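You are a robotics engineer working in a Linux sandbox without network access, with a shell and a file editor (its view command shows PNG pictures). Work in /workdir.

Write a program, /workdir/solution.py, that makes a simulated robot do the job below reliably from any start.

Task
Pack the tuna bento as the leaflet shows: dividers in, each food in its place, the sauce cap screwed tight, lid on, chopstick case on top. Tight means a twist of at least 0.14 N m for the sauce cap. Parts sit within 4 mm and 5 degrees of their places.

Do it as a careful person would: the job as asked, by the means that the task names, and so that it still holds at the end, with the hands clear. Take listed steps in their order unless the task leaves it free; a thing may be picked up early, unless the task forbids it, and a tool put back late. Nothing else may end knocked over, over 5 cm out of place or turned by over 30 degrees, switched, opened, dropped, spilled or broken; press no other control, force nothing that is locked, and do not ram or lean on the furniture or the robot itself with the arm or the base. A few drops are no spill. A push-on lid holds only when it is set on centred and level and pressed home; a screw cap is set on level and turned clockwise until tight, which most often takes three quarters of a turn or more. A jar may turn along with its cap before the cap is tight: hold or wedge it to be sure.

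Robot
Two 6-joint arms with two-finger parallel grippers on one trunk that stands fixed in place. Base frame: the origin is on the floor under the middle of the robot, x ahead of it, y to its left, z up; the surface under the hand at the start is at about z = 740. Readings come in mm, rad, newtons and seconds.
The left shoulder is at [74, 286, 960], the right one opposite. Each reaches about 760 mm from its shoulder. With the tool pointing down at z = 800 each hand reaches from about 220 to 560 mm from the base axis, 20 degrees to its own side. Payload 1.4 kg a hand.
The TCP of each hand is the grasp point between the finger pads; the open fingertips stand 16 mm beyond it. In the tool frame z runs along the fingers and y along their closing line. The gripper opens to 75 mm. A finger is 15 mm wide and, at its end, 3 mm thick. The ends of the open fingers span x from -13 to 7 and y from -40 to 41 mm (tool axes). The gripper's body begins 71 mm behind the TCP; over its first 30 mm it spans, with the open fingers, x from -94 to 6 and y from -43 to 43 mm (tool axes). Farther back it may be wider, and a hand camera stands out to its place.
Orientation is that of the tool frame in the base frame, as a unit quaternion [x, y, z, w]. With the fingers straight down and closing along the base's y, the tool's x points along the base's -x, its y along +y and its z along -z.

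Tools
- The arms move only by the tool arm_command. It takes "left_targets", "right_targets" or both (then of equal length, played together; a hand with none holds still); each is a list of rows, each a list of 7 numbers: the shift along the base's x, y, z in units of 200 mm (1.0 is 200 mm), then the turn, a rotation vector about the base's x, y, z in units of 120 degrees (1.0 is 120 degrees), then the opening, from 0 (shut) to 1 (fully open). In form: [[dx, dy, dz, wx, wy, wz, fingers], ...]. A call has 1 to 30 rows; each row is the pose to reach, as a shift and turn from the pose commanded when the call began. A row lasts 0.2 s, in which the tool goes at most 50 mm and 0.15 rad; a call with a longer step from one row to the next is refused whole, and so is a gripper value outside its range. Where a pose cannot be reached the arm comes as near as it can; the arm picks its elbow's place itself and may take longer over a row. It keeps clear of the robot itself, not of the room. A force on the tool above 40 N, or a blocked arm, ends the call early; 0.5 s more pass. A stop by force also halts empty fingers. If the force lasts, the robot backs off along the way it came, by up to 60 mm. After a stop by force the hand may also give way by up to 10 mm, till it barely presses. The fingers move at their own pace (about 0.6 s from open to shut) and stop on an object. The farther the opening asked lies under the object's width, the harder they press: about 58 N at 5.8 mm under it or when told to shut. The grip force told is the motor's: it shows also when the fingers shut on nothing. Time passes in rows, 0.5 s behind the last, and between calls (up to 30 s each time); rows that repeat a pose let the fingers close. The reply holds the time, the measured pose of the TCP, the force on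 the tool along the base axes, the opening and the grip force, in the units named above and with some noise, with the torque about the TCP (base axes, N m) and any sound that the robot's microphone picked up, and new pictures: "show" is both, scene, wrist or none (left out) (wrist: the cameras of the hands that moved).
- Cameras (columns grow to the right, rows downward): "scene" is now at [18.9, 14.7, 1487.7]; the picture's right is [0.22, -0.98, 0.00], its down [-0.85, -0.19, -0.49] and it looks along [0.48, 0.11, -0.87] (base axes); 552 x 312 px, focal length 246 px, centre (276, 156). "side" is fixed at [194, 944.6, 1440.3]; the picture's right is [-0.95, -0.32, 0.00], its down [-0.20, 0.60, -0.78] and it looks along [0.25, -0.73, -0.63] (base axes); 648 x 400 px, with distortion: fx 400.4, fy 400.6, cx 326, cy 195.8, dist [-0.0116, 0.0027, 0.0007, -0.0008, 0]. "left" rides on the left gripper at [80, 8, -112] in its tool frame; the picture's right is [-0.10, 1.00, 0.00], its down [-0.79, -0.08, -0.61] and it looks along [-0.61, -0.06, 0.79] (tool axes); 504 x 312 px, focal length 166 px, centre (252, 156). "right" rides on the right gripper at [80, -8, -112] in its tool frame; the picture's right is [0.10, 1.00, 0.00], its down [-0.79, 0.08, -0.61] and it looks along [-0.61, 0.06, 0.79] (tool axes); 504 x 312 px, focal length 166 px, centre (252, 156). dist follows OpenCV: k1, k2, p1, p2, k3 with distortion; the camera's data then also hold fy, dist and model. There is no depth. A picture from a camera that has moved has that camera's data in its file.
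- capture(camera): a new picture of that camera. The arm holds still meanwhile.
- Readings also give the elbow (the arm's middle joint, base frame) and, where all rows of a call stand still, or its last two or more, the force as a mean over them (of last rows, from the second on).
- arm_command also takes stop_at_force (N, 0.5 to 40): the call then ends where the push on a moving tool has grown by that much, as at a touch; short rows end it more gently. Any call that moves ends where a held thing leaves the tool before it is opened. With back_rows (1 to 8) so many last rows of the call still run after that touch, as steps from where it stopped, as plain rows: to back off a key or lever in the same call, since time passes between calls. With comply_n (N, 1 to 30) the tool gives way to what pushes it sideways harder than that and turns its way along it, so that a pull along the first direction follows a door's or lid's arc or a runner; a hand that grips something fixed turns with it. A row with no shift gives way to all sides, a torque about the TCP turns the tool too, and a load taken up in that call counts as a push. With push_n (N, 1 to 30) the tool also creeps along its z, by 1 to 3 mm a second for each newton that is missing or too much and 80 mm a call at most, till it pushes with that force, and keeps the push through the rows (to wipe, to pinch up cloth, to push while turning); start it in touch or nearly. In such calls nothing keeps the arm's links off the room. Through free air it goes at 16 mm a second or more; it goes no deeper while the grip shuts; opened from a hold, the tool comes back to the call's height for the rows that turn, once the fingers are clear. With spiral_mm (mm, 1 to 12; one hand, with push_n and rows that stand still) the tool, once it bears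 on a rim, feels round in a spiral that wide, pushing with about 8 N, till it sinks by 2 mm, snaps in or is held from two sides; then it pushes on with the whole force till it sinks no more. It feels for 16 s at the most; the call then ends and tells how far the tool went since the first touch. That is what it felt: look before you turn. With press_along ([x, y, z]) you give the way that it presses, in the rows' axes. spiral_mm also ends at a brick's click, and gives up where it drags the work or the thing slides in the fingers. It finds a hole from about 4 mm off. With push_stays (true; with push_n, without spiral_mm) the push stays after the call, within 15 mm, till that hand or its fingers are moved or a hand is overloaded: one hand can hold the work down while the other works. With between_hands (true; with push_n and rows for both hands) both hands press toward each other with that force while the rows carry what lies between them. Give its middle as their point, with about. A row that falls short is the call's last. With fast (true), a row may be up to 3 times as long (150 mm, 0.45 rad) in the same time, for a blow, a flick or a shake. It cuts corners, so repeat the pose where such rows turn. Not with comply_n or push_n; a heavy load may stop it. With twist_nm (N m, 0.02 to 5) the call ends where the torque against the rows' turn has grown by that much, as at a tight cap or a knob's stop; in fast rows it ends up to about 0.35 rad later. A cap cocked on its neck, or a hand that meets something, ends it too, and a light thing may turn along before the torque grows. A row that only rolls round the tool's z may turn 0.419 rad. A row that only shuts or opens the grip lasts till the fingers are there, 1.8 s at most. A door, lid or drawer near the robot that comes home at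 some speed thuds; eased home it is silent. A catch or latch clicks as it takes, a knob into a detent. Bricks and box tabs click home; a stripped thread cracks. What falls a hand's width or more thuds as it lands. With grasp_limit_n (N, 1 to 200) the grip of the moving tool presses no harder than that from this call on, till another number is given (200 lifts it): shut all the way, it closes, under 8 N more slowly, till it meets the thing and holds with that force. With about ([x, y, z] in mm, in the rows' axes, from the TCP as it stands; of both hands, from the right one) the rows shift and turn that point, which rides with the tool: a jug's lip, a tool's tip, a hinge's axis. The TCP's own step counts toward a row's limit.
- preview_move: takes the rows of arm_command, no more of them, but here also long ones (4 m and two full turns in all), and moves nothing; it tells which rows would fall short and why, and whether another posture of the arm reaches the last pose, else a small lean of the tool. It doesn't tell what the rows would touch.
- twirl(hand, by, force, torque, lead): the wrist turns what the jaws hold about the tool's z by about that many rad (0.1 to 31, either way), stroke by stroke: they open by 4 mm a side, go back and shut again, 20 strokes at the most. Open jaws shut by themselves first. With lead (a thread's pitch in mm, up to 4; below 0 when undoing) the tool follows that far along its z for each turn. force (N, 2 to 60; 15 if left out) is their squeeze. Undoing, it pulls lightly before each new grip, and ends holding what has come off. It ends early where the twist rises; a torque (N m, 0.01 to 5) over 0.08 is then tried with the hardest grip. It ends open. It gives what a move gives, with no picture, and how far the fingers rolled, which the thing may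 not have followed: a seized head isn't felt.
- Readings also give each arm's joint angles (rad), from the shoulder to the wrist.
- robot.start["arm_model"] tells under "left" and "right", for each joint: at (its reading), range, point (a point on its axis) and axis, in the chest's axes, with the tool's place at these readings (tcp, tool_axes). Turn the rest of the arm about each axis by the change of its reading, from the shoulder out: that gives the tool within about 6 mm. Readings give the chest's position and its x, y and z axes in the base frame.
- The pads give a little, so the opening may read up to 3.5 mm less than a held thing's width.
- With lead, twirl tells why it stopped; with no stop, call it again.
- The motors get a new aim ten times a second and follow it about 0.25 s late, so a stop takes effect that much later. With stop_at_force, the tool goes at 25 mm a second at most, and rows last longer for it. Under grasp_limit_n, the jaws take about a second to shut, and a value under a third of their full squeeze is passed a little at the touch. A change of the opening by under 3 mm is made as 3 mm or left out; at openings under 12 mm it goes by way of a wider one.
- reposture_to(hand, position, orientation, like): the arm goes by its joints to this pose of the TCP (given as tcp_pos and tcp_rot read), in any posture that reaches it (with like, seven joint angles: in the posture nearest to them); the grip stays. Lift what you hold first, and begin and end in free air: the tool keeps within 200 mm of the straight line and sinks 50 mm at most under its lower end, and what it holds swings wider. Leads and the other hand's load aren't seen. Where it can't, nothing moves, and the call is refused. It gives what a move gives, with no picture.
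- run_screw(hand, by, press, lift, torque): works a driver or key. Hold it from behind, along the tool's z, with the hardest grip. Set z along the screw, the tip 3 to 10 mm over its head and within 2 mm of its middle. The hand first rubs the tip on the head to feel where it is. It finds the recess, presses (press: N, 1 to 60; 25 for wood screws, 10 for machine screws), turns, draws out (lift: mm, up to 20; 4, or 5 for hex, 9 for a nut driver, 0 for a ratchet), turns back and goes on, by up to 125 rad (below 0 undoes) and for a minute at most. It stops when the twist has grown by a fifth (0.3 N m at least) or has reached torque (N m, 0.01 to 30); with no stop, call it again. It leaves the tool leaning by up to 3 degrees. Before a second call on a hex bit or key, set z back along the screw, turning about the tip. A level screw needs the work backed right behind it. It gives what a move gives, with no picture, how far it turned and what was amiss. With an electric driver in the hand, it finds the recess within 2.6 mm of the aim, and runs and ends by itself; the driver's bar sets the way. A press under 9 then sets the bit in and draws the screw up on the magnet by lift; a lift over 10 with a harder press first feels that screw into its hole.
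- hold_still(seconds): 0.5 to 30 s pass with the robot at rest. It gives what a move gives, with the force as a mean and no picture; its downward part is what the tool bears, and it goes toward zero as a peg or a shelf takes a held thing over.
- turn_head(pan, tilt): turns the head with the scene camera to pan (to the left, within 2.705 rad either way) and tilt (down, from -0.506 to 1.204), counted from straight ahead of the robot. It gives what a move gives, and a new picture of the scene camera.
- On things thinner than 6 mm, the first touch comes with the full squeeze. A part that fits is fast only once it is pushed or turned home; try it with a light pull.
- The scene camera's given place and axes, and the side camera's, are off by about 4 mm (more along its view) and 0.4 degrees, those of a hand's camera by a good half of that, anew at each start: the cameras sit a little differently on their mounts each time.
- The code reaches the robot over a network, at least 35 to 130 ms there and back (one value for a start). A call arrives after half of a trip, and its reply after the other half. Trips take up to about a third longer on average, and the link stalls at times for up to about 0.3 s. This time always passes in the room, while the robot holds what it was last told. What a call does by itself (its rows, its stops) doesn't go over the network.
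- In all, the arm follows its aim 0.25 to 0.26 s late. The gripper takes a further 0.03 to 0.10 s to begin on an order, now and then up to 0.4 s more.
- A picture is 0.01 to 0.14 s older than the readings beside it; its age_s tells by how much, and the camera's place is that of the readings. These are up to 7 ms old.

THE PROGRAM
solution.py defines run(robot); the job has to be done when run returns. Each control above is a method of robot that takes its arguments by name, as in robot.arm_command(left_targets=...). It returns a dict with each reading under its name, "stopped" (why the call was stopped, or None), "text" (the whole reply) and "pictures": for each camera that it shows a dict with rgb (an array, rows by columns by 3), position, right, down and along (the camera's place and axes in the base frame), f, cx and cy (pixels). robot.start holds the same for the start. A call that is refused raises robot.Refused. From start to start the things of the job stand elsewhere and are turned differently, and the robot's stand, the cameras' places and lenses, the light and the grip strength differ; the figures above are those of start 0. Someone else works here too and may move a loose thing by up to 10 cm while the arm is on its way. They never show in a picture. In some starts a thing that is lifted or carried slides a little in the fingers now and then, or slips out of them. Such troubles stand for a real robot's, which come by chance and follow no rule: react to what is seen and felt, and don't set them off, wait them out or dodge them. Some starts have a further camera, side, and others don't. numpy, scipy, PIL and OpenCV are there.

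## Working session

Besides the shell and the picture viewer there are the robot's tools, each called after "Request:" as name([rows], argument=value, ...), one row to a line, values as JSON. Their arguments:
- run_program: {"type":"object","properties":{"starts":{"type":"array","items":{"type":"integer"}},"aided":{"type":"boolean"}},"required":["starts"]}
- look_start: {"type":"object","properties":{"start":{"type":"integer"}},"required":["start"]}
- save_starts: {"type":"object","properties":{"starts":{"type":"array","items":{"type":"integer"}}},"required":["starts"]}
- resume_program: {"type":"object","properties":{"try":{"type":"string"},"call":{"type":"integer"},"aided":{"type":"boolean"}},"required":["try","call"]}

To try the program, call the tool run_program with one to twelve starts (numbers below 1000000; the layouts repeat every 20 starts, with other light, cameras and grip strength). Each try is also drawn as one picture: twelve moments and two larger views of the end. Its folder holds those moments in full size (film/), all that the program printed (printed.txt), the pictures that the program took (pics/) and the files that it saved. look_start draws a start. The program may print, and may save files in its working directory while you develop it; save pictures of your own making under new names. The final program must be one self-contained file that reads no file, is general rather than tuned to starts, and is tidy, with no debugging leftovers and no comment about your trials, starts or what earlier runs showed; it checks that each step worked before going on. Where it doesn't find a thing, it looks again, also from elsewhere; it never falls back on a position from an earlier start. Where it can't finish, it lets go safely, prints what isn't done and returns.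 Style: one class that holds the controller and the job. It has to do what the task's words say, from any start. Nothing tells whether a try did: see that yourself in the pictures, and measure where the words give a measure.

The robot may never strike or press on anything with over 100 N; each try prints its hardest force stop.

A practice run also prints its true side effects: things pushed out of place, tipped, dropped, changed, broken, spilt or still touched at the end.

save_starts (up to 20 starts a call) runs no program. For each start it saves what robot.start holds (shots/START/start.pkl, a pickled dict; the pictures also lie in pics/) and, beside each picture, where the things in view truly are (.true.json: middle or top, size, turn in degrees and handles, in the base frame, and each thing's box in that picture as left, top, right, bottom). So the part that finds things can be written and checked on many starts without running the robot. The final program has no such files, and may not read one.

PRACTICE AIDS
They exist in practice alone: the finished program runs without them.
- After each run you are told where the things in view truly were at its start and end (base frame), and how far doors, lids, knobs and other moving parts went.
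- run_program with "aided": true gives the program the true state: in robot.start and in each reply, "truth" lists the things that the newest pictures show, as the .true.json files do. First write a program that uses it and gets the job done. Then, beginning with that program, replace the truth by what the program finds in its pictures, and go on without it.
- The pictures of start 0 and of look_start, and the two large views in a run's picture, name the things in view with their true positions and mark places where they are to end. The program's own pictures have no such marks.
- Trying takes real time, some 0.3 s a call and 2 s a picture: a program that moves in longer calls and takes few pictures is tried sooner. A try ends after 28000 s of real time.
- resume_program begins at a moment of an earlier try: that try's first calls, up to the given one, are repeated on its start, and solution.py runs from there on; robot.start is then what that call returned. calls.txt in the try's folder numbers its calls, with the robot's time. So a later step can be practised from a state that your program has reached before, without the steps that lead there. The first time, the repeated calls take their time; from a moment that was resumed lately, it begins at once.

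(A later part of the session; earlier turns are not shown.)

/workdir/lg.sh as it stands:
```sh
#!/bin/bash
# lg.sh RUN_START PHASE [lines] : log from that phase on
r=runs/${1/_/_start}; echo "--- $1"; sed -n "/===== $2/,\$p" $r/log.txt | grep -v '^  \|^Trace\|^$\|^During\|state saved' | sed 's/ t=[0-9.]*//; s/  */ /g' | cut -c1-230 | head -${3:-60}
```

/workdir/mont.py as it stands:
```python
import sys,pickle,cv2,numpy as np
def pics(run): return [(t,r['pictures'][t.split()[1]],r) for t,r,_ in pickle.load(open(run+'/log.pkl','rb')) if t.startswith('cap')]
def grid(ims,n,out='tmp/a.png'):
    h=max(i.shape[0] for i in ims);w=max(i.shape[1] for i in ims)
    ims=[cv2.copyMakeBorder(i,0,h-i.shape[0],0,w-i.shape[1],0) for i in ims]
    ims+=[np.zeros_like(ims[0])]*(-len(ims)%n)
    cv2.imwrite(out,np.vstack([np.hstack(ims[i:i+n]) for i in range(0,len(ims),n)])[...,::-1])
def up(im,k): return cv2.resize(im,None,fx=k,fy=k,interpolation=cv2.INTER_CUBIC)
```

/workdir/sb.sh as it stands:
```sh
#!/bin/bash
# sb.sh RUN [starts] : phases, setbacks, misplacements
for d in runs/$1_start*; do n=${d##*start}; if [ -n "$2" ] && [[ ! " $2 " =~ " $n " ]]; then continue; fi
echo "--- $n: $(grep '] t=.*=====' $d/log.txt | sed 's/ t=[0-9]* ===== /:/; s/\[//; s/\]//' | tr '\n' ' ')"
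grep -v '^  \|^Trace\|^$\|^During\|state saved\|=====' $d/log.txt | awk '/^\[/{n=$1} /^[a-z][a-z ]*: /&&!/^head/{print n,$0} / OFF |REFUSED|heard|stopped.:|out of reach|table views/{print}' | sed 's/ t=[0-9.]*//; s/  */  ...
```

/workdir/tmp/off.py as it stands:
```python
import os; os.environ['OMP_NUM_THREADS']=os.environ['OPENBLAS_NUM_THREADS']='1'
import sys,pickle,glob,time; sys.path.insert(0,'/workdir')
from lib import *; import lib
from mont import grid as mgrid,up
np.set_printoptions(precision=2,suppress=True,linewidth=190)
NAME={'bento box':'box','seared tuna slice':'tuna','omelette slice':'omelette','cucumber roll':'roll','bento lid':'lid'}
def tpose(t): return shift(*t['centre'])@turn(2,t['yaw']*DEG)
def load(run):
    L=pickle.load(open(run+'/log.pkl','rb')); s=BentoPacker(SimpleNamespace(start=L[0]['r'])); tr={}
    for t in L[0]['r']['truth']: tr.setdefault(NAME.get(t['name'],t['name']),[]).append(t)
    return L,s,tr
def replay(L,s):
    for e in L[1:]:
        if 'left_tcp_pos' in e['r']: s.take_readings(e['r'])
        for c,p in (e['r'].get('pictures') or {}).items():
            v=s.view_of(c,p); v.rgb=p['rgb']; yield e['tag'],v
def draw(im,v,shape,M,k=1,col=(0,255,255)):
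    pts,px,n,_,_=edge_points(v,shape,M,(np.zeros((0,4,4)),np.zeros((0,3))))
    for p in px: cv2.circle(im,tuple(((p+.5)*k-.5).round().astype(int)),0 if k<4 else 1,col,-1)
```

Request:
run_program(starts=[0,1,2,3,4,5,6,7], aided=true)

```text
start 0: the program ran to its end; ended at 2366 s after 1482 calls; force stops 0; side effects: none; picture: runs/032_start0/film.png
truly, at the start (base frame, mm): bento box middle [547.0, 22.0, 775.0], turned -180.0 degrees; long divider middle [393.0, 70.0, 767.0], turned -90.0 degrees; bento lid middle [427.0, 489.0, 761.0], turned -2.0 degrees; short divider middle [355.0, 70.0, 767.0], turned -90.0 degrees; short divider middle [317.0, 70.0, 767.0], turned -90.0 degrees; rice ball middle [645.0, -111.0, 754.0], turned 19.0 degrees; omelette slice middle [560.0, -255.0, 761.0], turned -90.0 degrees; cucumber roll middle [280.0, -327.0, 758.0], turned -169.0 degrees; rice ball middle [650.0, -187.0, 755.0], turned 32.0 degrees; omelette slice middle [502.0, -339.0, 761.0], turned 98.0 degrees; cucumber roll middle [364.0, -145.0, 762.0], turned 75.0 degrees; seared tuna slice middle [410.0, -252.0, 758.0], turned -47.0 degrees; seared tuna slice middle [480.0, -215.0, 758.0], turned -90.0 degrees; seared tuna slice middle [560.0, -315.0, 758.0], turned -20.0 degrees; bean cup middle [575.0, -388.0, 757.0], turned -12.0 degrees; ginger cup middle [327.0, -72.0, 763.0], turned -1.0 degrees
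truly, at the end (base frame, mm): bento box middle [507.0, 297.0, 777.0], turned -90.0 degrees; long divider middle [507.0, 297.0, 777.0], turned 90.0 degrees; bento lid middle [507.0, 296.0, 810.0], turned 90.0 degrees; short divider middle [507.0, 256.0, 777.0], turned 0.0 degrees; short divider middle [507.0, 337.0, 777.0], turned 0.0 degrees; rice ball middle [549.0, 394.0, 774.0], turned -90.0 degrees; omelette slice middle [551.0, 232.0, 771.0], turned 90.0 degrees; cucumber roll middle [465.0, 359.0, 772.0], turned -75.0 degrees; rice ball middle [550.0, 359.0, 774.0], turned -90.0 degrees; omelette slice middle [549.0, 200.0, 771.0], turned 90.0 degrees; cucumber roll middle [464.0, 395.0, 772.0], turned 165.0 degrees; seared tuna slice middle [551.0, 321.0, 768.0], turned 90.0 degrees; seared tuna slice middle [549.0, 270.0, 768.0], turned -91.0 degrees; seared tuna slice middle [549.0, 295.0, 768.0], turned -90.0 degrees; bean cup middle [464.0, 316.0, 773.0], turned -30.0 degrees; ginger cup middle [464.0, 280.0, 773.0], turned 44.0 degrees
[1482] t=2366 done case  real 2472 cpu 123

start 1: the program ran to its end; ended at 1396 s after 841 calls; force stops 0; side effects: bento cap is still touched; picture: runs/032_start1/film.png
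truly, at the start (base frame, mm): bento box middle [482.0, 255.0, 777.0], turned 80.0 degrees; long divider middle [343.0, 170.0, 767.0], turned -90.0 degrees; bento lid middle [364.0, 567.0, 761.0], turned -178.0 degrees; short divider middle [305.0, 170.0, 767.0], turned -90.0 degrees; short divider middle [267.0, 170.0, 767.0], turned -90.0 degrees; rice ball middle [608.0, -26.0, 754.0], turned 62.0 degrees; omelette slice middle [510.0, -155.0, 761.0], turned -90.0 degrees; cucumber roll middle [329.0, -116.0, 762.0], turned -41.0 degrees; rice ball middle [589.0, -168.0, 754.0], turned 172.0 degrees; omelette slice middle [396.0, -182.0, 761.0], turned -70.0 degrees; cucumber roll middle [460.0, -284.0, 757.0], turned 36.0 degrees; seared tuna slice middle [306.0, -287.0, 753.0], turned 54.0 degrees; seared tuna slice middle [430.0, -115.0, 758.0], turned -90.0 degrees; seared tuna slice middle [456.0, -175.0, 758.0], turned -3.0 degrees; bean cup middle [322.0, -199.0, 763.0], turned -81.0 degrees; ginger cup middle [280.0, -23.0, 763.0], turned -59.0 degrees
truly, at the end (base frame, mm): bento box middle [461.0, 304.0, 777.0], turned 90.0 degrees; long divider middle [461.0, 305.0, 777.0], turned -90.0 degrees; bento lid middle [364.0, 567.0, 761.0], turned -178.0 degrees; short divider middle [462.0, 345.0, 777.0], turned 0.0 degrees; short divider middle [461.0, 264.0, 777.0], turned 0.0 degrees; rice ball middle [419.0, 207.0, 774.0], turned -91.0 degrees; omelette slice middle [418.0, 401.0, 771.0], turned 90.0 degrees; cucumber roll middle [504.0, 206.0, 772.0], turned -163.0 degrees; rice ball middle [418.0, 242.0, 774.0], turned 90.0 degrees; omelette slice middle [417.0, 367.0, 771.0], turned 90.0 degrees; cucumber roll middle [504.0, 241.0, 772.0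], turned 14.0 degrees; seared tuna slice middle [419.0, 328.0, 768.0], turned 90.0 degrees; seared tuna slice middle [419.0, 280.0, 768.0], turned -90.0 degrees; seared tuna slice middle [419.0, 304.0, 768.0], turned -90.0 degrees; bean cup middle [504.0, 286.0, 773.0], turned -125.0 degrees; ginger cup middle [505.0, 322.0, 773.0], turned -73.0 degrees
[841] t=1396 done pot KeyError: 'too many setbacks' real 1447 cpu 66

start 2: the program ran to its end; ended at 647 s after 330 calls; force stops 0; side effects: bento cross1 is still touched; picture: runs/032_start2/film.png
truly, at the start (base frame, mm): bento box middle [511.0, 63.0, 775.0], turned 166.0 degrees; long divider middle [343.0, 20.0, 767.0], turned -90.0 degrees; bento lid middle [440.0, 440.0, 761.0], turned 128.0 degrees; short divider middle [305.0, 20.0, 767.0], turned -90.0 degrees; short divider middle [267.0, 20.0, 767.0], turned -90.0 degrees; rice ball middle [586.0, -246.0, 754.0], turned -179.0 degrees; omelette slice middle [506.0, -267.0, 761.0], turned -69.0 degrees; cucumber roll middle [288.0, -438.0, 756.0], turned 46.0 degrees; rice ball middle [502.0, -103.0, 764.0], turned -106.0 degrees; omelette slice middle [540.0, -323.0, 761.0], turned -22.0 degrees; cucumber roll middle [419.0, -438.0, 756.0], turned -163.0 degrees; seared tuna slice middle [252.0, -195.0, 758.0], turned 42.0 degrees; seared tuna slice middle [388.0, -266.0, 758.0], turned 99.0 degrees; seared tuna slice middle [415.0, -386.0, 758.0], turned 88.0 degrees; bean cup middle [275.0, -375.0, 763.0], turned -39.0 degrees; ginger cup middle [352.0, -336.0, 763.0], turned -116.0 degrees
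truly, at the end (base frame, mm): bento box middle [442.0, 439.0, 776.0], turned -77.0 degrees; long divider middle [442.0, 438.0, 776.0], turned 102.0 degrees; bento lid middle [363.0, 624.0, 751.0], turned 171.0 degrees; short divider middle [305.0, 20.0, 767.0], turned -90.0 degrees; short divider middle [433.0, 478.0, 803.0], turned 12.0 degrees; rice ball middle [586.0, -246.0, 754.0], turned -179.0 degrees; omelette slice middle [506.0, -267.0, 761.0], turned -69.0 degrees; cucumber roll middle [288.0, -438.0, 756.0], turned 46.0 degrees; rice ball middle [502.0, -103.0, 764.0], turned -106.0 degrees; omelette slice middle [540.0, -323.0, 761.0], turned -22.0 degrees; cucumber roll middle [419.0, -438.0, 756.0], turned -163.0 degrees; seared tuna slice middle [252.0, -195.0, 758.0], turned 42.0 degrees; seared tuna slice middle [388.0, -266.0, 758.0], turned 99.0 degrees; seared tuna slice middle [415.0, -386.0, 758.0], turned 88.0 degrees; bean cup middle [275.0, -375.0, 763.0], turned -39.0 degrees; ginger cup middle [352.0, -336.0, 763.0], turned -116.0 degrees
[330] t=647 done box KeyError: 'too many setbacks' real 877 cpu 56

start 3: the program ran to its end; ended at 339 s after 132 calls; force stops 0; side effects: bento lid is still touched; picture: runs/032_start3/film.png
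truly, at the start (base frame, mm): bento box middle [562.0, 217.0, 777.0], turned -90.0 degrees; long divider middle [435.0, 218.0, 767.0], turned -90.0 degrees; bento lid middle [524.0, 598.0, 761.0], turned 168.0 degrees; short divider middle [397.0, 218.0, 767.0], turned -90.0 degrees; short divider middle [359.0, 218.0, 767.0], turned -90.0 degrees; rice ball middle [689.0, -12.0, 755.0], turned -10.0 degrees; omelette slice middle [615.0, -102.0, 761.0], turned -64.0 degrees; cucumber roll middle [338.0, -105.0, 762.0], turned -167.0 degrees; rice ball middle [636.0, -213.0, 764.0], turned 129.0 degrees; omelette slice middle [560.0, -200.0, 761.0], turned 59.0 degrees; cucumber roll middle [447.0, -34.0, 762.0], turned 105.0 degrees; seared tuna slice middle [399.0, -112.0, 758.0], turned -176.0 degrees; seared tuna slice middle [519.0, -68.0, 758.0], turned -90.0 degrees; seared tuna slice middle [504.0, -127.0, 758.0], turned 145.0 degrees; bean cup middle [360.0, 77.0, 763.0], turned -26.0 degrees; ginger cup middle [390.0, -193.0, 763.0], turned 129.0 degrees
truly, at the end (base frame, mm): bento box middle [562.0, 217.0, 777.0], turned -90.0 degrees; long divider middle [435.0, 218.0, 767.0], turned -90.0 degrees; bento lid middle [524.0, 598.0, 761.0], turned 168.0 degrees; short divider middle [397.0, 218.0, 767.0], turned -90.0 degrees; short divider middle [359.0, 218.0, 767.0], turned -90.0 degrees; rice ball middle [689.0, -12.0, 755.0], turned -10.0 degrees; omelette slice middle [615.0, -102.0, 761.0], turned -64.0 degrees; cucumber roll middle [338.0, -105.0, 762.0], turned -167.0 degrees; rice ball middle [636.0, -213.0, 764.0], turned 129.0 degrees; omelette slice middle [560.0, -200.0, 761.0], turned 59.0 degrees; cucumber roll middle [447.0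, -34.0, 762.0], turned 105.0 degrees; seared tuna slice middle [399.0, -112.0, 758.0], turned -176.0 degrees; seared tuna slice middle [519.0, -68.0, 758.0], turned -90.0 degrees; seared tuna slice middle [504.0, -127.0, 758.0], turned 145.0 degrees; bean cup middle [360.0, 77.0, 763.0], turned -26.0 degrees; ginger cup middle [390.0, -193.0, 763.0], turned 129.0 degrees
[132] t=339 done survey KeyError: 'too many setbacks' real 383 cpu 93

start 4: the program ran to its end; ended at 2114 s after 1235 calls; force stops 0; side effects: none; picture: runs/032_start4/film.png
truly, at the start (base frame, mm): bento box middle [470.0, 20.0, 777.0], turned -90.0 degrees; long divider middle [343.0, 20.0, 767.0], turned -90.0 degrees; bento lid middle [344.0, 408.0, 761.0], turned 9.0 degrees; short divider middle [305.0, 20.0, 767.0], turned -90.0 degrees; short divider middle [267.0, 20.0, 767.0], turned -90.0 degrees; rice ball middle [601.0, -179.0, 754.0], turned 128.0 degrees; omelette slice middle [410.0, -382.0, 761.0], turned -42.0 degrees; cucumber roll middle [224.0, -105.0, 757.0], turned -155.0 degrees; rice ball middle [589.0, -266.0, 760.0], turned 82.0 degrees; omelette slice middle [541.0, -374.0, 761.0], turned 114.0 degrees; cucumber roll middle [271.0, -264.0, 762.0], turned 25.0 degrees; seared tuna slice middle [292.0, -363.0, 758.0], turned 40.0 degrees; seared tuna slice middle [430.0, -265.0, 758.0], turned -90.0 degrees; seared tuna slice middle [514.0, -289.0, 758.0], turned 47.0 degrees; bean cup middle [258.0, -167.0, 763.0], turned 153.0 degrees; ginger cup middle [340.0, -152.0, 763.0], turned 27.0 degrees
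truly, at the end (base frame, mm): bento box middle [458.0, 272.0, 777.0], turned -90.0 degrees; long divider middle [458.0, 271.0, 777.0], turned -90.0 degrees; bento lid middle [458.0, 271.0, 810.0], turned -90.0 degrees; short divider middle [459.0, 311.0, 777.0], turned 0.0 degrees; short divider middle [458.0, 230.0, 777.0], turned 0.0 degrees; rice ball middle [500.0, 369.0, 774.0], turned 90.0 degrees; omelette slice middle [502.0, 208.0, 771.0], turned -90.0 degrees; cucumber roll middle [416.0, 369.0, 772.0], turned 109.0 degrees; rice ball middle [501.0, 333.0, 774.0], turned -90.0 degrees; omelette slice middle [502.0, 174.0, 771.0], turned -90.0 degrees; cucumber roll middle [417.0, 336.0, 772.0], turned 47.0 degrees; seared tuna slice middle [500.0, 295.0, 768.0], turned 90.0 degrees; seared tuna slice middle [499.0, 245.0, 768.0], turned -91.0 degrees; seared tuna slice middle [502.0, 270.0, 768.0], turned -90.0 degrees; bean cup middle [416.0, 289.0, 773.0], turned 166.0 degrees; ginger cup middle [414.0, 252.0, 773.0], turned 41.0 degrees
[1235] t=2114 done case  real 2144 cpu 100

start 5: the program ran to its end; ended at 1991 s after 1131 calls; force stops 0; side effects: none; picture: runs/032_start5/film.png
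truly, at the start (base frame, mm): bento box middle [636.0, 55.0, 775.0], turned -81.0 degrees; long divider middle [443.0, 70.0, 767.0], turned -90.0 degrees; bento lid middle [483.0, 439.0, 761.0], turned 9.0 degrees; short divider middle [405.0, 70.0, 767.0], turned -90.0 degrees; short divider middle [367.0, 70.0, 767.0], turned -90.0 degrees; rice ball middle [610.0, -161.0, 764.0], turned 117.0 degrees; omelette slice middle [637.0, -243.0, 761.0], turned -17.0 degrees; cucumber roll middle [367.0, -297.0, 762.0], turned 114.0 degrees; rice ball middle [687.0, -306.0, 760.0], turned 68.0 degrees; omelette slice middle [610.0, -315.0, 761.0], turned -90.0 degrees; cucumber roll middle [645.0, -381.0, 758.0], turned 115.0 degrees; seared tuna slice middle [373.0, -55.0, 758.0], turned -73.0 degrees; seared tuna slice middle [530.0, -215.0, 758.0], turned -90.0 degrees; seared tuna slice middle [531.0, -306.0, 758.0], turned -148.0 degrees; bean cup middle [487.0, -108.0, 763.0], turned -155.0 degrees; ginger cup middle [437.0, -385.0, 758.0], turned 140.0 degrees
truly, at the end (base frame, mm): bento box middle [490.0, 356.0, 777.0], turned -91.0 degrees; long divider middle [491.0, 355.0, 777.0], turned 89.0 degrees; bento lid middle [489.0, 356.0, 810.0], turned 89.0 degrees; short divider middle [492.0, 396.0, 777.0], turned -3.0 degrees; short divider middle [491.0, 315.0, 777.0], turned -1.0 degrees; rice ball middle [535.0, 452.0, 774.0], turned 89.0 degrees; omelette slice middle [531.0, 293.0, 771.0], turned 89.0 degrees; cucumber roll middle [450.0, 453.0, 772.0], turned 117.0 degrees; rice ball middle [534.0, 415.0, 778.0], turned -91.0 degrees; omelette slice middle [533.0, 259.0, 771.0], turned -91.0 degrees; cucumber roll middle [449.0, 420.0, 772.0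], turned 13.0 degrees; seared tuna slice middle [534.0, 378.0, 768.0], turned -91.0 degrees; seared tuna slice middle [533.0, 331.0, 768.0], turned -91.0 degrees; seared tuna slice middle [533.0, 356.0, 768.0], turned -91.0 degrees; bean cup middle [447.0, 375.0, 773.0], turned 130.0 degrees; ginger cup middle [448.0, 338.0, 773.0], turned 45.0 degrees
[1131] t=1991 done case  real 2078 cpu 108

start 6: the program ran to its end; ended at 615 s after 319 calls; force stops 0; side effects: bento long is still touched; picture: runs/032_start6/film.png
truly, at the start (base frame, mm): bento box middle [565.0, 139.0, 777.0], turned -91.0 degrees; long divider middle [438.0, 140.0, 767.0], turned -91.0 degrees; bento lid middle [603.0, 518.0, 761.0], turned 32.0 degrees; short divider middle [400.0, 140.0, 767.0], turned -91.0 degrees; short divider middle [362.0, 141.0, 767.0], turned -91.0 degrees; rice ball middle [677.0, -285.0, 760.0], turned -68.0 degrees; omelette slice middle [496.0, -279.0, 761.0], turned -54.0 degrees; cucumber roll middle [488.0, -116.0, 762.0], turned -118.0 degrees; rice ball middle [694.0, 53.0, 754.0], turned 68.0 degrees; omelette slice middle [603.0, -273.0, 761.0], turned 148.0 degrees; cucumber roll middle [309.0, -259.0, 755.0], turned 85.0 degrees; seared tuna slice middle [501.0, -53.0, 758.0], turned -125.0 degrees; seared tuna slice middle [614.0, -195.0, 758.0], turned 66.0 degrees; seared tuna slice middle [546.0, -171.0, 758.0], turned -4.0 degrees; bean cup middle [358.0, -192.0, 763.0], turned -67.0 degrees; ginger cup middle [400.0, -262.0, 763.0], turned -169.0 degrees
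truly, at the end (base frame, mm): bento box middle [450.0, 453.0, 780.0], turned -60.0 degrees; long divider middle [464.0, 414.0, 824.0], turned 29.0 degrees; bento lid middle [366.0, 754.0, 751.0], turned 90.0 degrees; short divider middle [468.0, 423.0, 779.0], turned -60.0 degrees; short divider middle [362.0, 141.0, 767.0], turned -91.0 degrees; rice ball middle [678.0, -285.0, 760.0], turned -69.0 degrees; omelette slice middle [496.0, -279.0, 761.0], turned -54.0 degrees; cucumber roll middle [488.0, -116.0, 762.0], turned -118.0 degrees; rice ball middle [694.0, 53.0, 754.0], turned 68.0 degrees; omelette slice middle [603.0, -273.0, 761.0], turned 148.0 degrees; cucumber roll middle [309.0, -259.0, 755.0], turned 85.0 degrees; seared tuna slice middle [501.0, -53.0, 758.0], turned -125.0 degrees; seared tuna slice middle [614.0, -195.0, 758.0], turned 66.0 degrees; seared tuna slice middle [546.0, -171.0, 758.0], turned -4.0 degrees; bean cup middle [358.0, -192.0, 763.0], turned -67.0 degrees; ginger cup middle [400.0, -262.0, 763.0], turned -169.0 degrees
[319] t=614 done box KeyError: 'too many setbacks' real 784 cpu 78

start 7: the program ran to its end; ended at 1866 s after 1117 calls; force stops 1, the hardest at 58 N; side effects: none; picture: runs/032_start7/film.png
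truly, at the start (base frame, mm): bento box middle [541.0, 205.0, 777.0], turned 71.0 degrees; long divider middle [386.0, 221.0, 767.0], turned -89.0 degrees; bento lid middle [442.0, 655.0, 761.0], turned -97.0 degrees; short divider middle [348.0, 221.0, 767.0], turned -89.0 degrees; short divider middle [310.0, 220.0, 767.0], turned -89.0 degrees; rice ball middle [538.0, -6.0, 764.0], turned 19.0 degrees; omelette slice middle [490.0, -179.0, 761.0], turned -167.0 degrees; cucumber roll middle [328.0, -101.0, 762.0], turned 112.0 degrees; rice ball middle [644.0, 12.0, 755.0], turned -162.0 degrees; omelette slice middle [440.0, -184.0, 761.0], turned 24.0 degrees; cucumber roll middle [294.0, -26.0, 762.0], turned 102.0 degrees; seared tuna slice middle [401.0, -62.0, 758.0], turned -88.0 degrees; seared tuna slice middle [469.0, -58.0, 758.0], turned -69.0 degrees; seared tuna slice middle [478.0, -122.0, 758.0], turned -89.0 degrees; bean cup middle [596.0, -231.0, 758.0], turned -122.0 degrees; ginger cup middle [373.0, -214.0, 763.0], turned 157.0 degrees
truly, at the end (base frame, mm): bento box middle [586.0, 295.0, 777.0], turned 130.0 degrees; long divider middle [586.0, 295.0, 777.0], turned -51.0 degrees; bento lid middle [442.0, 655.0, 761.0], turned -97.0 degrees; short divider middle [560.0, 325.0, 777.0], turned 38.0 degrees; short divider middle [611.0, 264.0, 777.0], turned 38.0 degrees; rice ball middle [618.0, 192.0, 774.0], turned -50.0 degrees; omelette slice middle [490.0, 344.0, 771.0], turned 129.0 degrees; cucumber roll middle [328.0, -101.0, 762.0], turned 112.0 degrees; rice ball middle [593.0, 219.0, 774.0], turned 129.0 degrees; omelette slice middle [515.0, 318.0, 771.0], turned -51.0 degrees; cucumber roll middle [294.0, -26.0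, 762.0], turned 102.0 degrees; seared tuna slice middle [567.0, 249.0, 768.0], turned -51.0 degrees; seared tuna slice middle [538.0, 286.0, 768.0], turned -51.0 degrees; seared tuna slice middle [553.0, 269.0, 768.0], turned 129.0 degrees; bean cup middle [596.0, -232.0, 758.0], turned -122.0 degrees; ginger cup middle [390.0, 219.0, 763.0], turned 127.0 degrees
[1117] t=1865 done rice RuntimeError: placing the ginger cup did not succeed real 1921 cpu 173
```

```bash
cd /workdir && ./sb.sh 032
```

```text
--- 0: 0:survey 58:box 143:dividers 247:fan 249:tuna 400:omelette 491:rice 708:cups 781:rolls 865:pot 942:cap 1078:check 1102:lid 1138:case 
[36] table views
[566] OFF rice ball [ 2.8 -0.5 -0. ] yaw -1.5 tilt 0.0 true [3. 0. 0.] yaw -1 tilt 0
[568] OFF rice ball [ 3.3 -0.8 0. ] yaw -0.2 tilt 0.0 true [3. 0. 0.] yaw -1 tilt 0
[865] pot: the fingers do not get round the pot
[1051] arm_command {'stopped': 'stopped in row 4 (left hand): the torque grew by the amount asked; the commanded pose is now the measured one'}
[1055] arm_command {'stopped': 'stopped in row 4 (left hand): the torque grew by the amount asked; the commanded pose is now the measured one'}
[1165] OFF case [-1.1 -0.1 6.2] yaw -0.5 tilt 1.2 
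[1198] OFF case [-0.4 0.1 5.3] yaw 0.0 tilt 0.9 
[1232] OFF case [-0.7 -0.2 4.6] yaw 0.6 tilt 0.7 
[1283] OFF case [ 4.9 -0.3 1.2] yaw 0.6 tilt 1.2 
[1285] OFF case [ 6.8 -0.2 8.4] yaw 0.6 tilt 2.6 
[1324] OFF case [6.5 0.3 0.7] yaw 0.9 tilt 1.4 
[1326] OFF case [9.1 0.2 9. ] yaw 0.7 tilt 3.4 
[1363] OFF case [-2.9 0.2 6.8] yaw 0.6 tilt 0.7 
[1403] OFF case [-1.6 0.2 5. ] yaw 0.6 tilt 0.7 
[1415] arm_command {'stopped': 'stopped in row 4 (left hand): the held thing left the tool; the commanded pose is now the measured one'}
[1415] case: the case slipped out of the fingers
[1453] OFF case [3.6 0.1 0.3] yaw 0.6 tilt 0.9 
[1455] OFF case [6. 0.4 7.3] yaw 0.6 tilt 2.6 
--- 1: 0:survey 57:box 107:dividers 195:fan 197:tuna 330:omelette 430:rice 519:cups 573:rolls 659:pot 716:cap 
[35] table views
[728] cap: the cap does not sit down on the neck
[804] cap: the right hand does not find the pot under the cap
[827] cap: the right hand does not find the pot under the cap
--- 2: 0:survey 59:box 148:dividers 
[36] table views
[220] long divider: the long divider does not go in
[227] long divider: the box is not where it was
[330] short divider: the short divider does not go in
--- 3: 0:survey 57:box 
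[35] table views
[74] box: the fingers do not get round the lid
[96] box: the fingers do not get round the lid
[117] box: the fingers do not get round the lid
--- 4: 0:survey 59:box 145:dividers 237:fan 239:tuna 438:omelette 594:rice 704:cups 768:rolls 857:pot 902:cap 1077:check 1101:lid 1135:case 
[37] table views
[459] omelette: the omelette is not where it was
[499] omelette: the divided box is not where it was
[507] table views
[902] table views
[1031] arm_command {'stopped': 'stopped in row 4 (left hand): the torque grew by the amount asked; the commanded pose is now the measured one'}
[1035] arm_command {'stopped': 'stopped in row 4 (left hand): the torque grew by the amount asked; the commanded pose is now the measured one'}
[1183] OFF case [-0.2 -0.7 4.8] yaw 0.0 tilt 1.2 
[1211] OFF case [-2.2 -0.5 5.2] yaw -0.1 tilt 1.3 
--- 5: 0:survey 58:box 144:dividers 243:fan 245:tuna 405:omelette 506:rice 630:cups 732:rolls 838:pot 871:cap 1040:check 1065:lid 1098:case 
[35] table views
[273] OFF tuna [ 2.7 -1. 0. ] yaw -0.2 tilt 0.0 true [ 3. -0. 0.] yaw 0 tilt 0
[363] arm_command {'stopped': 'stopped in row 7 (left hand): the held thing left the tool; the commanded pose is now the measured one'}
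[363] tuna: the tuna slipped out of the fingers
[623] OFF rice ball [ 4.2 -0. 0. ] yaw 0.4 tilt 0.0 true [ 3. -1. 4.] yaw 0 tilt 45
[871] table views
[905] cap: the cap does not sit down on the neck
[1012] arm_command {'stopped': 'stopped in row 4 (left hand): the torque grew by the amount asked; the commanded pose is now the measured one'}
[1013] REFUSED reposture_to it found no way there; nothing moved
[1016] arm_command {'stopped': 'stopped in row 4 (left hand): the torque grew by the amount asked; the commanded pose is now the measured one'}
[1017] REFUSED reposture_to it found no way there; nothing moved
--- 6: 0:survey 57:box 172:dividers 
[34] table views
[205] short divider: the short divider is not where it was
[286] short divider: the short divider does not go in
[319] short divider: the short divider does not go in
--- 7: 0:survey 56:box 109:dividers 267:fan 269:tuna 404:omelette 518:rice 731:cups 
[34] table views
[154] short divider: the box is not where it was
[165] arm_command {'stopped': 'stopped in row 7 (left hand): the force on the tool passed its limit at 58 N (the readings are from after the stop); th
[165] short divider: the left hand was stopped on its way
[552] arm_command {'stopped': 'stopped in row 8 (left hand): the held thing left the tool; the commanded pose is now the measured one'}
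[552] rice ball: the rice ball slipped out of the fingers
```

```bash
cd /workdir && ./lg.sh 032_3 box 30; ./lg.sh 032_2 dividers 70
```

```text
--- 032_3
[57] ===== box
[61] see rice ball FAILED 0.47 0.74
[61] see rice ball FAILED 0.43 0.97
[61] look for rice ball [677.6 -2.3 754.5] 30 from 57 ok 1.24 1.14 0.00 tilt 0
[66] look for rice ball [ 626.6 -203.4 764.5] 30 from 61 ok 1.06 0.00 tilt 0
[70] look for roll [ 327.3 -101.3 762. ] 30 from 66 ok 1.14 0.00 tilt 0
[74] look for pot [326.1 -26.7 764.5] 30 from 70 ok 0.89 0.00 tilt 0
[74] PICK lid left [504. 605.4 759.7] tilt 0 tool tilt 45 askew 0 open 53/33 cost 0.9/3.7 -> [385.8 823.8 751. ] yaw -89 tilt 0
box: the fingers do not get round the lid
[89] setback 1
[92] see case FAILED 0.45 0.82
[96] look for lid [504. 604.6 760.5] 140 from 90 ok 2.10 0.00 tilt 0
[96] PICK lid left [505.2 605.5 761.3] tilt 0 tool tilt 45 askew 0 open 53/33 cost 2.4/5.2 -> [385.8 823.8 751. ] yaw -89 tilt 0
box: the fingers do not get round the lid
[110] setback 2
[117] look for lid [504.5 606.1 761.2] 140 from 111 ok 2.08 0.00 tilt 0
[117] PICK lid left [503.9 606.1 760. ] tilt 0 tool tilt 45 askew 0 open 53/33 cost 3.9/6.7 -> [385.8 823.8 751. ] yaw -89 tilt 0
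box: the fingers do not get round the lid
[132] setback 3
RuntimeError: the fingers do not get round the lid
KeyError: 'too many setbacks'
--- 032_2
[148] ===== dividers
[148] PICK long divider left [337.8 5.8 766.8] tilt 0 tool tilt 0 askew 0 open 25/5 cost 0.0/0.0 -> [463.4 292. 776.8] yaw -91 tilt 0
[159] grasp miss [-0.3 0.5 -1.4 0.4 -0.3 0.1] width 4.2 force 58.2
[194] height 34.9 [ 2.2 2.3 32.8 0.5 -1. -0.2] [0.6 1.6 6.2]
[198] height 33.8 [ 2.4 2.8 31.6 0.9 -1.1 -0.1] [-7.1 1.1 3.3]
[202] height 31.0 [ 3.1 3.3 28.9 0.9 -1. 0.1] [-4.6 1.3 1.2]
[206] height 27.5 [ 0.7 0.7 26.7 0.4 -0.4 0.1] [-2.6 0.6 -2.1]
[208] height 26.0 [ 0.6 0.8 25.3 0.5 -0.3 0.1] [-0.9 2.4 12.6]
[212] height 26.2 [ 0.7 7.1 25.7 1.8 -0.2 -0.1] [-1.8 0.9 10.2]
[216] height 26.2 [ 0.5 9.4 25.8 2.1 -0.1 -0.2] [ 0.5 1.4 11.1]
[220] height 25.8 [-0.8 8.7 25.6 2. -0. -0.1] [ 1.2 2.7 11.5]
placing the long divider: the long divider does not go in
[220] setback 1
[227] see box FAILED -0.76 0.00
[227] see box FAILED -0.73 0.00
placing the long divider: the box is not where it was
[227] setback 2
[230] see long divider left FAILED 0.62 0.86
[242] see box FAILED 0.00 0.00
[242] look for box [462.1 292.6 777. ] 140 from 236 ok 1.13 0.00 tilt 0
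[242] PICK long divider left [338.1 5.7 767.2] tilt 0 tool tilt 0 askew 0 open 25/5 cost 0.0/0.0 -> [448.5 433.1 776.3] yaw -79 tilt 0
[252] grasp miss [ 0. 0.7 0.8 0.1 -0.2 0.1] width 4.5 force 58.0
[282] height 25.9 [-0.1 0.3 25.3 0.1 -0.3 0.2] [0.3 0.7 2.2]
[284] height 8.2 [-0.1 0.4 8.1 -0. -0. 0.2] [0.3 0.5 2.4]
[286] height -0.5 [-0.1 0.2 -0.8 -0.2 0.1 0.1] [1.3 1.9 6.6]
[288] height -0.3 [ 0. 0.2 -0.5 -0.3 0.1 0.2] [ 3.6 1.8 -2.5]
[288] release [ 0. 0.2 -0.5 -0.3 0.1 0.2] width 4.5 true [0. 0. 0.] yaw 0 tilt 1
[290] PICK short divider left [263.2 14.5 767. ] tilt 0 tool tilt 0 askew 0 open 25/5 cost 0.0/0.0 -> [438.8 471.5 775.3] yaw -169 tilt 1
[304] grasp miss [-0.6 -0.3 0.3 0.2 -0.2 0.2] width 4.2 force 58.0
[318] height 36.3 [-1. 0.2 35.9 -0. 0.2 0.1] [2.5 1. 8.6]
[322] height 37.0 [-1. 0.4 35.9 0.2 0.7 0. ] [5.6 3. 5.7]
[326] height 36.7 [-0.7 1.1 35.9 0.2 0.6 -0.2] [3.6 2.7 5.2]
[330] height 35.9 [-0.7 0.7 35.4 0.1 0.3 -0.5] [5.4 3.6 4.9]
placing the short divider: the short divider does not go in
[330] setback 3
RuntimeError: the short divider does not go in
KeyError: 'too many setbacks'
```

```bash
cd /workdir && ./lg.sh 032_6 box 80; cat tmp/v1.py | head -50; cat tmp/v4.py
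```

```text
--- 032_6
[57] ===== box
[62] look for tuna [ 606.8 -221.4 757.9] 30 from 57 ok 1.14 0.00 tilt 0
[66] look for omelette [ 485.6 -300.8 757.1] 30 from 62 ok 0.95 0.90 0.00 tilt 10
[70] see omelette FAILED 0.85 0.69
[70] look for omelette [ 593.8 -300.1 758.8] 30 from 66 ok 1.08 0.87 0.54 tilt 0
[75] see rice ball FAILED 0.77 0.93
[75] look for rice ball [ 671.3 -315.4 754.3] 30 from 70 FAILED 0.29 0.00 tilt 1
[81] look for rice ball [ 671.3 -315.4 754.3] 140 from 75 ok 1.24 0.00 tilt 1
[86] look for rice ball [ 665.4 -318.1 755.3] 30 from 81 ok 0.64 0.00 tilt 1
[90] look for ginger cup [ 388.1 -273.9 762.9] 30 from 86 ok 1.23 0.00 tilt 0
[97] see roll FAILED 0.08 0.00
[97] see roll FAILED -0.98 0.00
[97] see roll FAILED -0.90 0.41
[97] see roll FAILED -0.79 0.00
[97] see roll FAILED -0.86 0.48
[97] see roll FAILED -0.70 0.00
[97] see roll FAILED -0.83 0.37
[97] see roll FAILED 0.00 0.00
[97] see roll FAILED -0.90 0.52
[97] see roll FAILED -0.79 0.00
[97] see roll FAILED -0.85 0.52
[97] see roll FAILED -0.93 0.00
[97] see roll FAILED -0.94 0.00
[97] see roll FAILED -0.82 0.44
[97] see roll FAILED -0.88 0.00
[97] see roll FAILED -1.00 0.00
[97] see roll FAILED -0.92 0.38
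[97] see roll FAILED 0.00 0.00
[97] see roll FAILED -0.82 0.41
[97] see roll FAILED -0.71 0.00
[97] see roll FAILED -0.91 0.45
[97] see roll FAILED -0.82 0.00
[97] look for roll [683.5 31. 751.8] 30 from 90 FAILED 0.46 0.44 0.44 tilt 90
[99] see short divider FAILED 0.61 0.17
[104] see roll FAILED 0.00 0.00
[104] see roll FAILED 0.00 0.00
[104] see roll FAILED 0.00 0.00
[104] see roll FAILED 0.00 0.00
[104] see roll FAILED 0.00 0.00
[104] see roll FAILED 0.00 0.00
[104] see roll FAILED 0.00 0.00
[104] see roll FAILED 0.00 0.00
[104] see roll FAILED -0.34 0.52
[104] see roll FAILED 0.00 0.00
[104] see roll FAILED 0.00 0.00
[104] see roll FAILED 0.00 0.00
[104] see roll FAILED 0.00 0.00
[104] see roll FAILED 0.00 0.00
[104] see roll FAILED 0.00 0.00
[104] see roll FAILED 0.00 0.00
[104] see roll FAILED 0.00 0.00
[104] see roll FAILED -0.29 0.49
[104] see roll FAILED 0.00 0.00
[104] see roll FAILED 0.00 0.00
[104] see roll FAILED 0.00 0.00
[104] see roll FAILED 0.00 0.00
[104] see roll FAILED 0.00 0.00
[104] see roll FAILED 0.00 0.00
[104] see roll FAILED 0.00 0.00
[104] see roll FAILED 0.00 0.00
[104] see roll FAILED 0.00 0.00
[104] see roll FAILED 0.00 0.00
[104] look for roll [683.5 31. 751.8] 140 from 97 FAILED 0.71 0.69 0.69 tilt 90
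[104] PICK lid left [629.1 495.9 759.9] tilt 0 tool tilt 32 askew 0 open 53/33 cost 0.7/2.6 -> [410.3 742.1 751. ] yaw 87 tilt 0
[118] grasp miss [ 1.6 -0.3 2.1 0.3 -0. -0. ] width 35.0 force 28.0
[131] PICK case left [521.4 308.8 759. ] tilt 0 tool tilt 0 askew 0 open 42/22 cost 0.0/0.0 -> [332.7 400.6 759. ] yaw -93 tilt 0
[140] grasp miss [ 2.7 -0.1 -0.1 -0.2 0.7 0.1] width 21.4 force 22.9
[150] PICK box left [572.9 114.7 777.7] tilt 0 tool tilt 0 askew 0 open 25/5 cost 0.0/0.0 -> [484.8 437.9 777.5] yaw 117 tilt 0
[163] grasp miss [ 0.4 0.8 -1.6 -0.3 -0.1 -0.3] width 4.8 force 58.4
[172] ===== dividers
[172] PICK long divider left [409.4 157.2 766.5] tilt 0 tool tilt 0 askew 0 open 25/5 cost 0.0/0.0 -> [477.6 432.7 777.4] yaw 117 tilt 0
[176] see long divider FAILED -0.17 0.42
[176] see long divider FAILED -0.06 0.42
[178] see long divider FAILED -0.27 0.29
[178] see long divider FAILED -0.31 0.29
[184] see long divider FAILED -0.33 0.25
[184] see long divider FAILED -0.40 0.27
[185] grasp miss [-0.4 1. -0.5 -0.6 0.1 0.1] width 4.3 force 58.0
[187] see long divider left FAILED -0.62 0.06
[187] see long divider left FAILED -0.60 0.05
"""v1.py RUN:N[:kind] ... -> observation overlays (raw | overlay)"""
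from ob import *
ims=[]; raw='-r' in sys.argv; crop=next((int(a[2:]) for a in sys.argv if a[:2]=='-c'),None); k=next((int(a[2:]) for a in sys.argv if a[:2]=='-k'),1)
for a in sys.argv[1:]:
    if a[0]=='-': continue
    r,n,*kind=a.split(':'); run=rundir(r.replace('_','_start')) if not os.path.exists('runs/'+r.replace('_','_start')) else 'runs/'+r.replace('_','_start')
    O=[o for o in stream(run+'/obs.pkl') if o['n']==int(n) and(not kind or kind[0] in o['kind'])]
    if not O: print('none',a); O=[o for o in stream(run+'/obs.pkl') if o['n']<=int(n)]
    ims.append(show(run,O[-1],k,crop,() if raw else('M0','M1')))
w=max(1,1600//ims[0].shape[1])
while len(ims)%w and len(ims)>w: ims.append(ims[0]*0)
cv2.imwrite('tmp/a.png',np.vstack([np.hstack(ims[j:j+w]) for j in range(0,len(ims),w)])[...,::-1])
"""v4.py [-kK] [-cX,Y,W,H] RUN_S:N[:cam] ... -> raw pictures, zoomed"""
from ob import *
k=next((float(a[2:]) for a in sys.argv if a[:2]=='-k'),1); c=next(([int(x) for x in a[2:].split(',')] for a in sys.argv if a[:2]=='-c'),[0,0,504,312]); ims=[]
for a in sys.argv[1:]:
    if a[0]=='-': continue
    r,n,*cam=a.split(':'); F=files('runs/'+r.replace('_','_start'),(cam or ['left'])[0]); n=max(m for m in F if m<=int(n))
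    im=cv2.resize(cv2.imread(F[n])[c[1]:c[1]+c[3],c[0]:c[0]+c[2]],None,fx=k,fy=k,interpolation=cv2.INTER_CUBIC); cv2.putText(im,f'{r} {n}',(3,14),0,.5,(0,255,255),1); ims.append(im)
w=min(len(ims),max(1,1620//ims[0].shape[1]))
while len(ims)%w: ims.append(ims[0]*0)
cv2.imwrite('tmp/a.png',np.vstack([np.hstack(ims[j:j+w]) for j in range(0,len(ims),w)]))
```

```bash
cd /workdir && cat tmp/ob.py tmp/o1.py; head -30 runs/032_start6/log.txt | cut -c1-200; python tmp/o1.py 032_6 divider 0 200
```

```text
from off import *
import json
def stream(path):
    f=open(path,'rb')
    while True:
        try: yield pickle.load(f)
        except Exception: return
def rundir(r): return sorted(glob.glob(f'runs/{r}*'))[0]
def pic(run,n,cam):
    j=json.load(open(f'{run}/pics/{n:03d}_{cam}.json')); j=j.get('camera',j); j['rgb']=cv2.imread(f'{run}/pics/{n:03d}_{cam}.png')[...,::-1].copy(); return j
import functools
@functools.cache
def files(run,cam):
    F=sorted([f for f in glob.glob(f'{run}/pics/*_{cam}.png') if '/000_' not in f],key=lambda f:int(f.split('/')[-1].split('_')[0]))
    N=[n for n,name,kw,r in stream(run+'/calls.pkl') if kw.get('camera')==cam or (name=='turn_head' and cam=='scene')]
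    return dict(zip(N[::-1],F[::-1]) if len(F)>len(N) else zip(N,F))
def oview(run,o):
    rgb=cv2.imread(files(run,o['hand'])[o['n']])[...,::-1].copy()
    v=make_view(dict(rgb=rgb,position=[0,0,0],right=[1,0,0],down=[0,1,0],along=[0,0,1],f=166.2,cx=252,cy=156)); develop(v,rgb,np.ones(3) if o['gains'] is None else o['gains']); v.hand=o['hand']; v.rgb=rgb; mask_hand(v,o['width']); return v
def show(run,o,k=2,crop=None,Ms=('M0','M1')):
    v=oview(run,o); im=up(v.rgb,k); sh=SHAPES[o['kind']]
    for M,c in zip(Ms,((0,0,255),(0,255,255))): draw(im,v,sh,o[M] if isinstance(M,str) else M,k,c)
    if crop:
        u,w=np.clip(project(v,o['M1'][:3,3]),crop,[504-crop,312-crop]).astype(int); im=im[(w-crop)*k:(w+crop)*k,(u-crop)*k:(u+crop)*k].copy()
    cv2.putText(im,f"{run[-6:]} {o['n']} {'ok' if o['ok'] else 'FAIL'}",(3,14),0,.5,(255,255,0),1); return im
"""o1.py RUN_START kind FROM TO -> list observations"""
from ob import *
np.set_printoptions(precision=1)
U=np.array([1,1,1,57.3,57.3,57.3])
for o in stream('runs/'+sys.argv[1].replace('_','_start')+'/obs.pkl'):
    if sys.argv[2] in o['kind'] and int(sys.argv[3])<=o['n']<=int(sys.argv[4]): print(o['n'],o['kind'][:5],o['held'] or '-','%.2f %.2f'%o['stats'],'' if o['ok'] else 'FAIL',str(untwist(inv(o['M0'])@o['M1'])*U).replace('  ',' '),'sd',str(np.sqrt(np.diag(o['cov']))*U).replace('  ',' '))
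[0] t=0 ===== survey
[17] t=41  see long divider  FAILED 0.72 0.24
[28] t=68  see long divider  FAILED 0.08 0.60
[30] t=72  see long divider  FAILED 0.01 0.50
[34] t=81 table views
[57] t=135 state saved survey
[57] t=135 ===== box
[62] t=152  look for tuna [ 606.8 -221.4  757.9] 30 from 57 ok 1.14 0.00 tilt 0
[66] t=161  look for omelette [ 485.6 -300.8  757.1] 30 from 62 ok 0.95 0.90 0.00 tilt 10
[70] t=168  see omelette  FAILED 0.85 0.69
[70] t=168  look for omelette [ 593.8 -300.1  758.8] 30 from 66 ok 1.08 0.87 0.54 tilt 0
[75] t=185  see rice ball  FAILED 0.77 0.93
[75] t=185  look for rice ball [ 671.3 -315.4  754.3] 30 from 70 FAILED 0.29 0.00 tilt 1
[81] t=194  look for rice ball [ 671.3 -315.4  754.3] 140 from 75 ok 1.24 0.00 tilt 1
[86] t=207  look for rice ball [ 665.4 -318.1  755.3] 30 from 81 ok 0.64 0.00 tilt 1
[90] t=214  look for ginger cup [ 388.1 -273.9  762.9] 30 from 86 ok 1.23 0.00 tilt 0
[97] t=236  see roll  FAILED 0.08 0.00
[97] t=236  see roll  FAILED -0.98 0.00
[97] t=236  see roll  FAILED -0.90 0.41
[97] t=236  see roll  FAILED -0.79 0.00
[97] t=236  see roll  FAILED -0.86 0.48
[97] t=236  see roll  FAILED -0.70 0.00
[97] t=236  see roll  FAILED -0.83 0.37
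[97] t=236  see roll  FAILED 0.00 0.00
[97] t=236  see roll  FAILED -0.90 0.52
[97] t=236  see roll  FAILED -0.79 0.00
[97] t=236  see roll  FAILED -0.85 0.52
[97] t=236  see roll  FAILED -0.93 0.00
[97] t=236  see roll  FAILED -0.94 0.00
[97] t=236  see roll  FAILED -0.82 0.44
13 long  - 0.59 0.75  [ 5.1 16.3 0.2 0.2 -0. -0.6] sd [10.4 9.8 1.4 0.3 0.3 1.4]
17 long  - 0.72 0.24 FAIL [-0. 0. 0. 0. 0. -0.] sd [9.6 1.7 1. 0.3 0.3 0.3]
28 long  - 0.08 0.60 FAIL [ 0. -0. -0. -0. -0. -0.] sd [9.1 1.7 1.6 0.3 0.3 0.3]
30 long  - 0.01 0.50 FAIL [ 0. 0. 0. 0. -0. 0.] sd [9.1 1.6 1.4 0.3 0.3 0.3]
32 long  - 0.21 0.45  [12.3 2.3 1.6 0. -0.5 0.5] sd [9.1 1.4 1.2 0.3 0.3 0.3]
34 long  - 0.80 0.38  [ 2.3 0.3 -0.3 -0.1 -0.  0. ] sd [3.2 1.2 1.1 0.3 0.3 0.2]
94 short - 0.87 0.31  [ 9.2 -9.2 -3.8 -0.1 0. -0.7] sd [3.9 3.9 1.9 0.5 0.4 0.9]
97 long  - 0.69 0.42  [ 0.3 -1.2 -0.4 -0.1 0.2 -0.1] sd [2.5 2.2 1.8 0.5 0.4 0.3]
97 short - 0.58 0.35  [ 0.3 6.1 0.3 0.4 -0.  0.4] sd [2.2 2.7 1.6 0.5 0.3 0.7]
99 long  - 0.66 0.53  [ 5.2 1.2 -0.7 0.2 -0.1 -0.2] sd [2.4 1.7 1.6 0.5 0.3 0.2]
99 short - 0.58 0.59  [-0.8 0.2 0.1 -0.  0.1 -0. ] sd [1.1 1.5 1.6 0.4 0.3 0.4]
99 short - 0.61 0.17 FAIL [ 0. 0. 0. 0. -0. -0.] sd [3.4 3.4 1.6 0.4 0.3 0.9]
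174 long  - -0.08 0.56  [-1.5 -2.4 1.1 -0.3 0.2 -0.3] sd [1.6 1.8 1.2 0.4 0.3 0.3]
176 long  - -0.17 0.42 FAIL [ 0. 0. -0. 0. 0. -0.] sd [1.3 1.1 1. 0.4 0.3 0.2]
176 long  - -0.06 0.42 FAIL [ 0. 0. -0. 0. 0. -0.] sd [5.2 5.1 1. 0.4 0.3 2. ]
178 long  - -0.27 0.29 FAIL [ 0. 0. 0. 0. 0. -0.] sd [1.3 1.4 1.1 0.4 0.3 0.2]
178 long  - -0.31 0.29 FAIL [ 0. 0. 0. 0. 0. -0.] sd [5.2 5.2 1.1 0.4 0.3 2. ]
184 long  - -0.33 0.25 FAIL [-0. 0. 0. 0. 0. -0.] sd [1.4 1.6 1.2 0.4 0.3 0.2]
184 long  - -0.40 0.27 FAIL [-0. 0. 0. 0. 0. -0.] sd [5.2 5.3 1.2 0.4 0.3 2. ]
187 long  left -0.62 0.06 FAIL [ 0. 0. 0. 0. 0. -0.] sd [1. 0.5 1.6 0.6 0.7 0.2]
187 long  left -0.60 0.05 FAIL [ 0. 0. 0. 0. 0. -0.] sd [2.3 0.8 5.4 0.8 2.3 0.6]
```

```bash
cd /workdir && python tmp/v1.py 032_6:13:long 032_6:17:long 032_6:32:long 032_6:34:long 032_6:97:long 032_6:174:long
```

```text
(no output)
```

View /workdir/tmp/a.png

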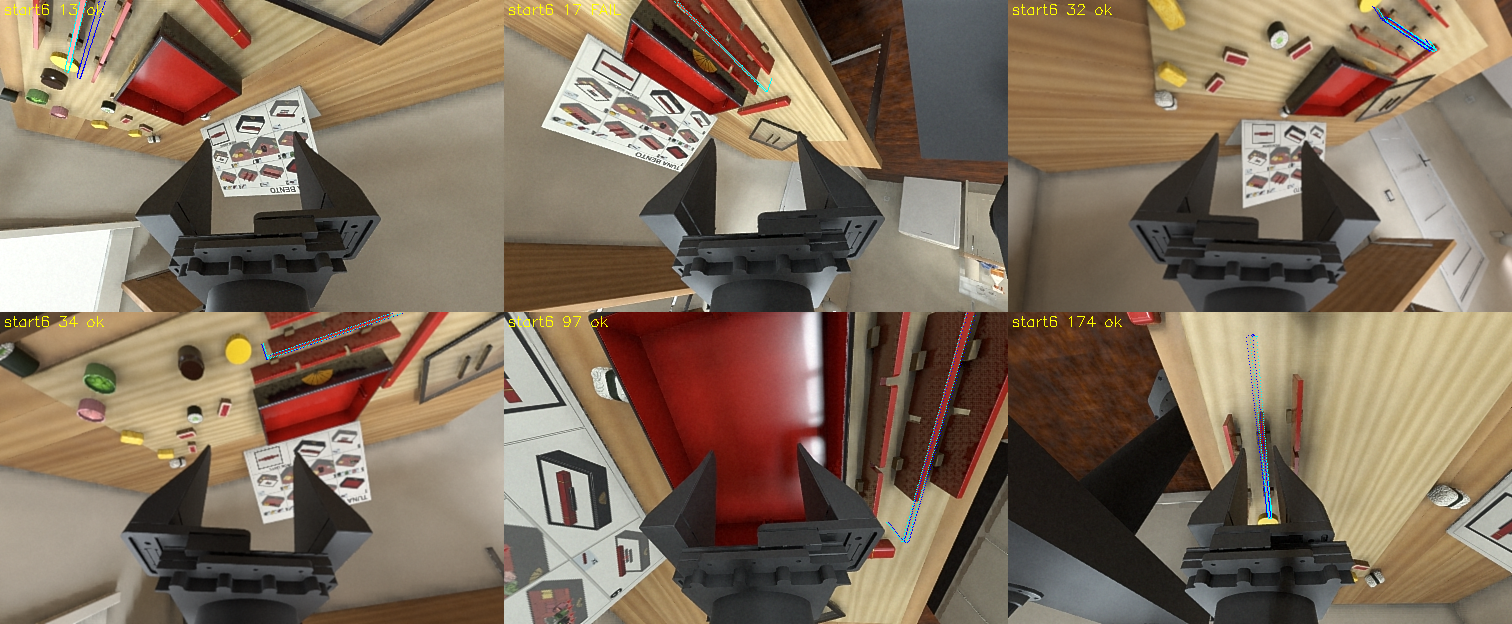

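```bash
cd /workdir && ls runs/032_start6/pics | head -12; cat tmp/off.py; python tmp/v4.py -k2 -c0,0,552,312 032_6:10:scene
```

```text
000_left.json
000_left.png
000_right.json
000_right.png
000_scene.json
000_scene.png
000_side.json
000_side.png
006_scene.json
006_scene.png
009_left.json
009_left.png
import os; os.environ['OMP_NUM_THREADS']=os.environ['OPENBLAS_NUM_THREADS']='1'
import sys,pickle,glob,time; sys.path.insert(0,'/workdir')
from lib import *; import lib
from mont import grid as mgrid,up
np.set_printoptions(precision=2,suppress=True,linewidth=190)
NAME={'bento box':'box','seared tuna slice':'tuna','omelette slice':'omelette','cucumber roll':'roll','bento lid':'lid'}
def tpose(t): return shift(*t['centre'])@turn(2,t['yaw']*DEG)
def load(run):
    L=pickle.load(open(run+'/log.pkl','rb')); s=BentoPacker(SimpleNamespace(start=L[0]['r'])); tr={}
    for t in L[0]['r']['truth']: tr.setdefault(NAME.get(t['name'],t['name']),[]).append(t)
    return L,s,tr
def replay(L,s):
    for e in L[1:]:
        if 'left_tcp_pos' in e['r']: s.take_readings(e['r'])
        for c,p in (e['r'].get('pictures') or {}).items():
            v=s.view_of(c,p); v.rgb=p['rgb']; yield e['tag'],v
def draw(im,v,shape,M,k=1,col=(0,255,255)):
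    pts,px,n,_,_=edge_points(v,shape,M,(np.zeros((0,4,4)),np.zeros((0,3))))
    for p in px: cv2.circle(im,tuple(((p+.5)*k-.5).round().astype(int)),0 if k<4 else 1,col,-1)
```

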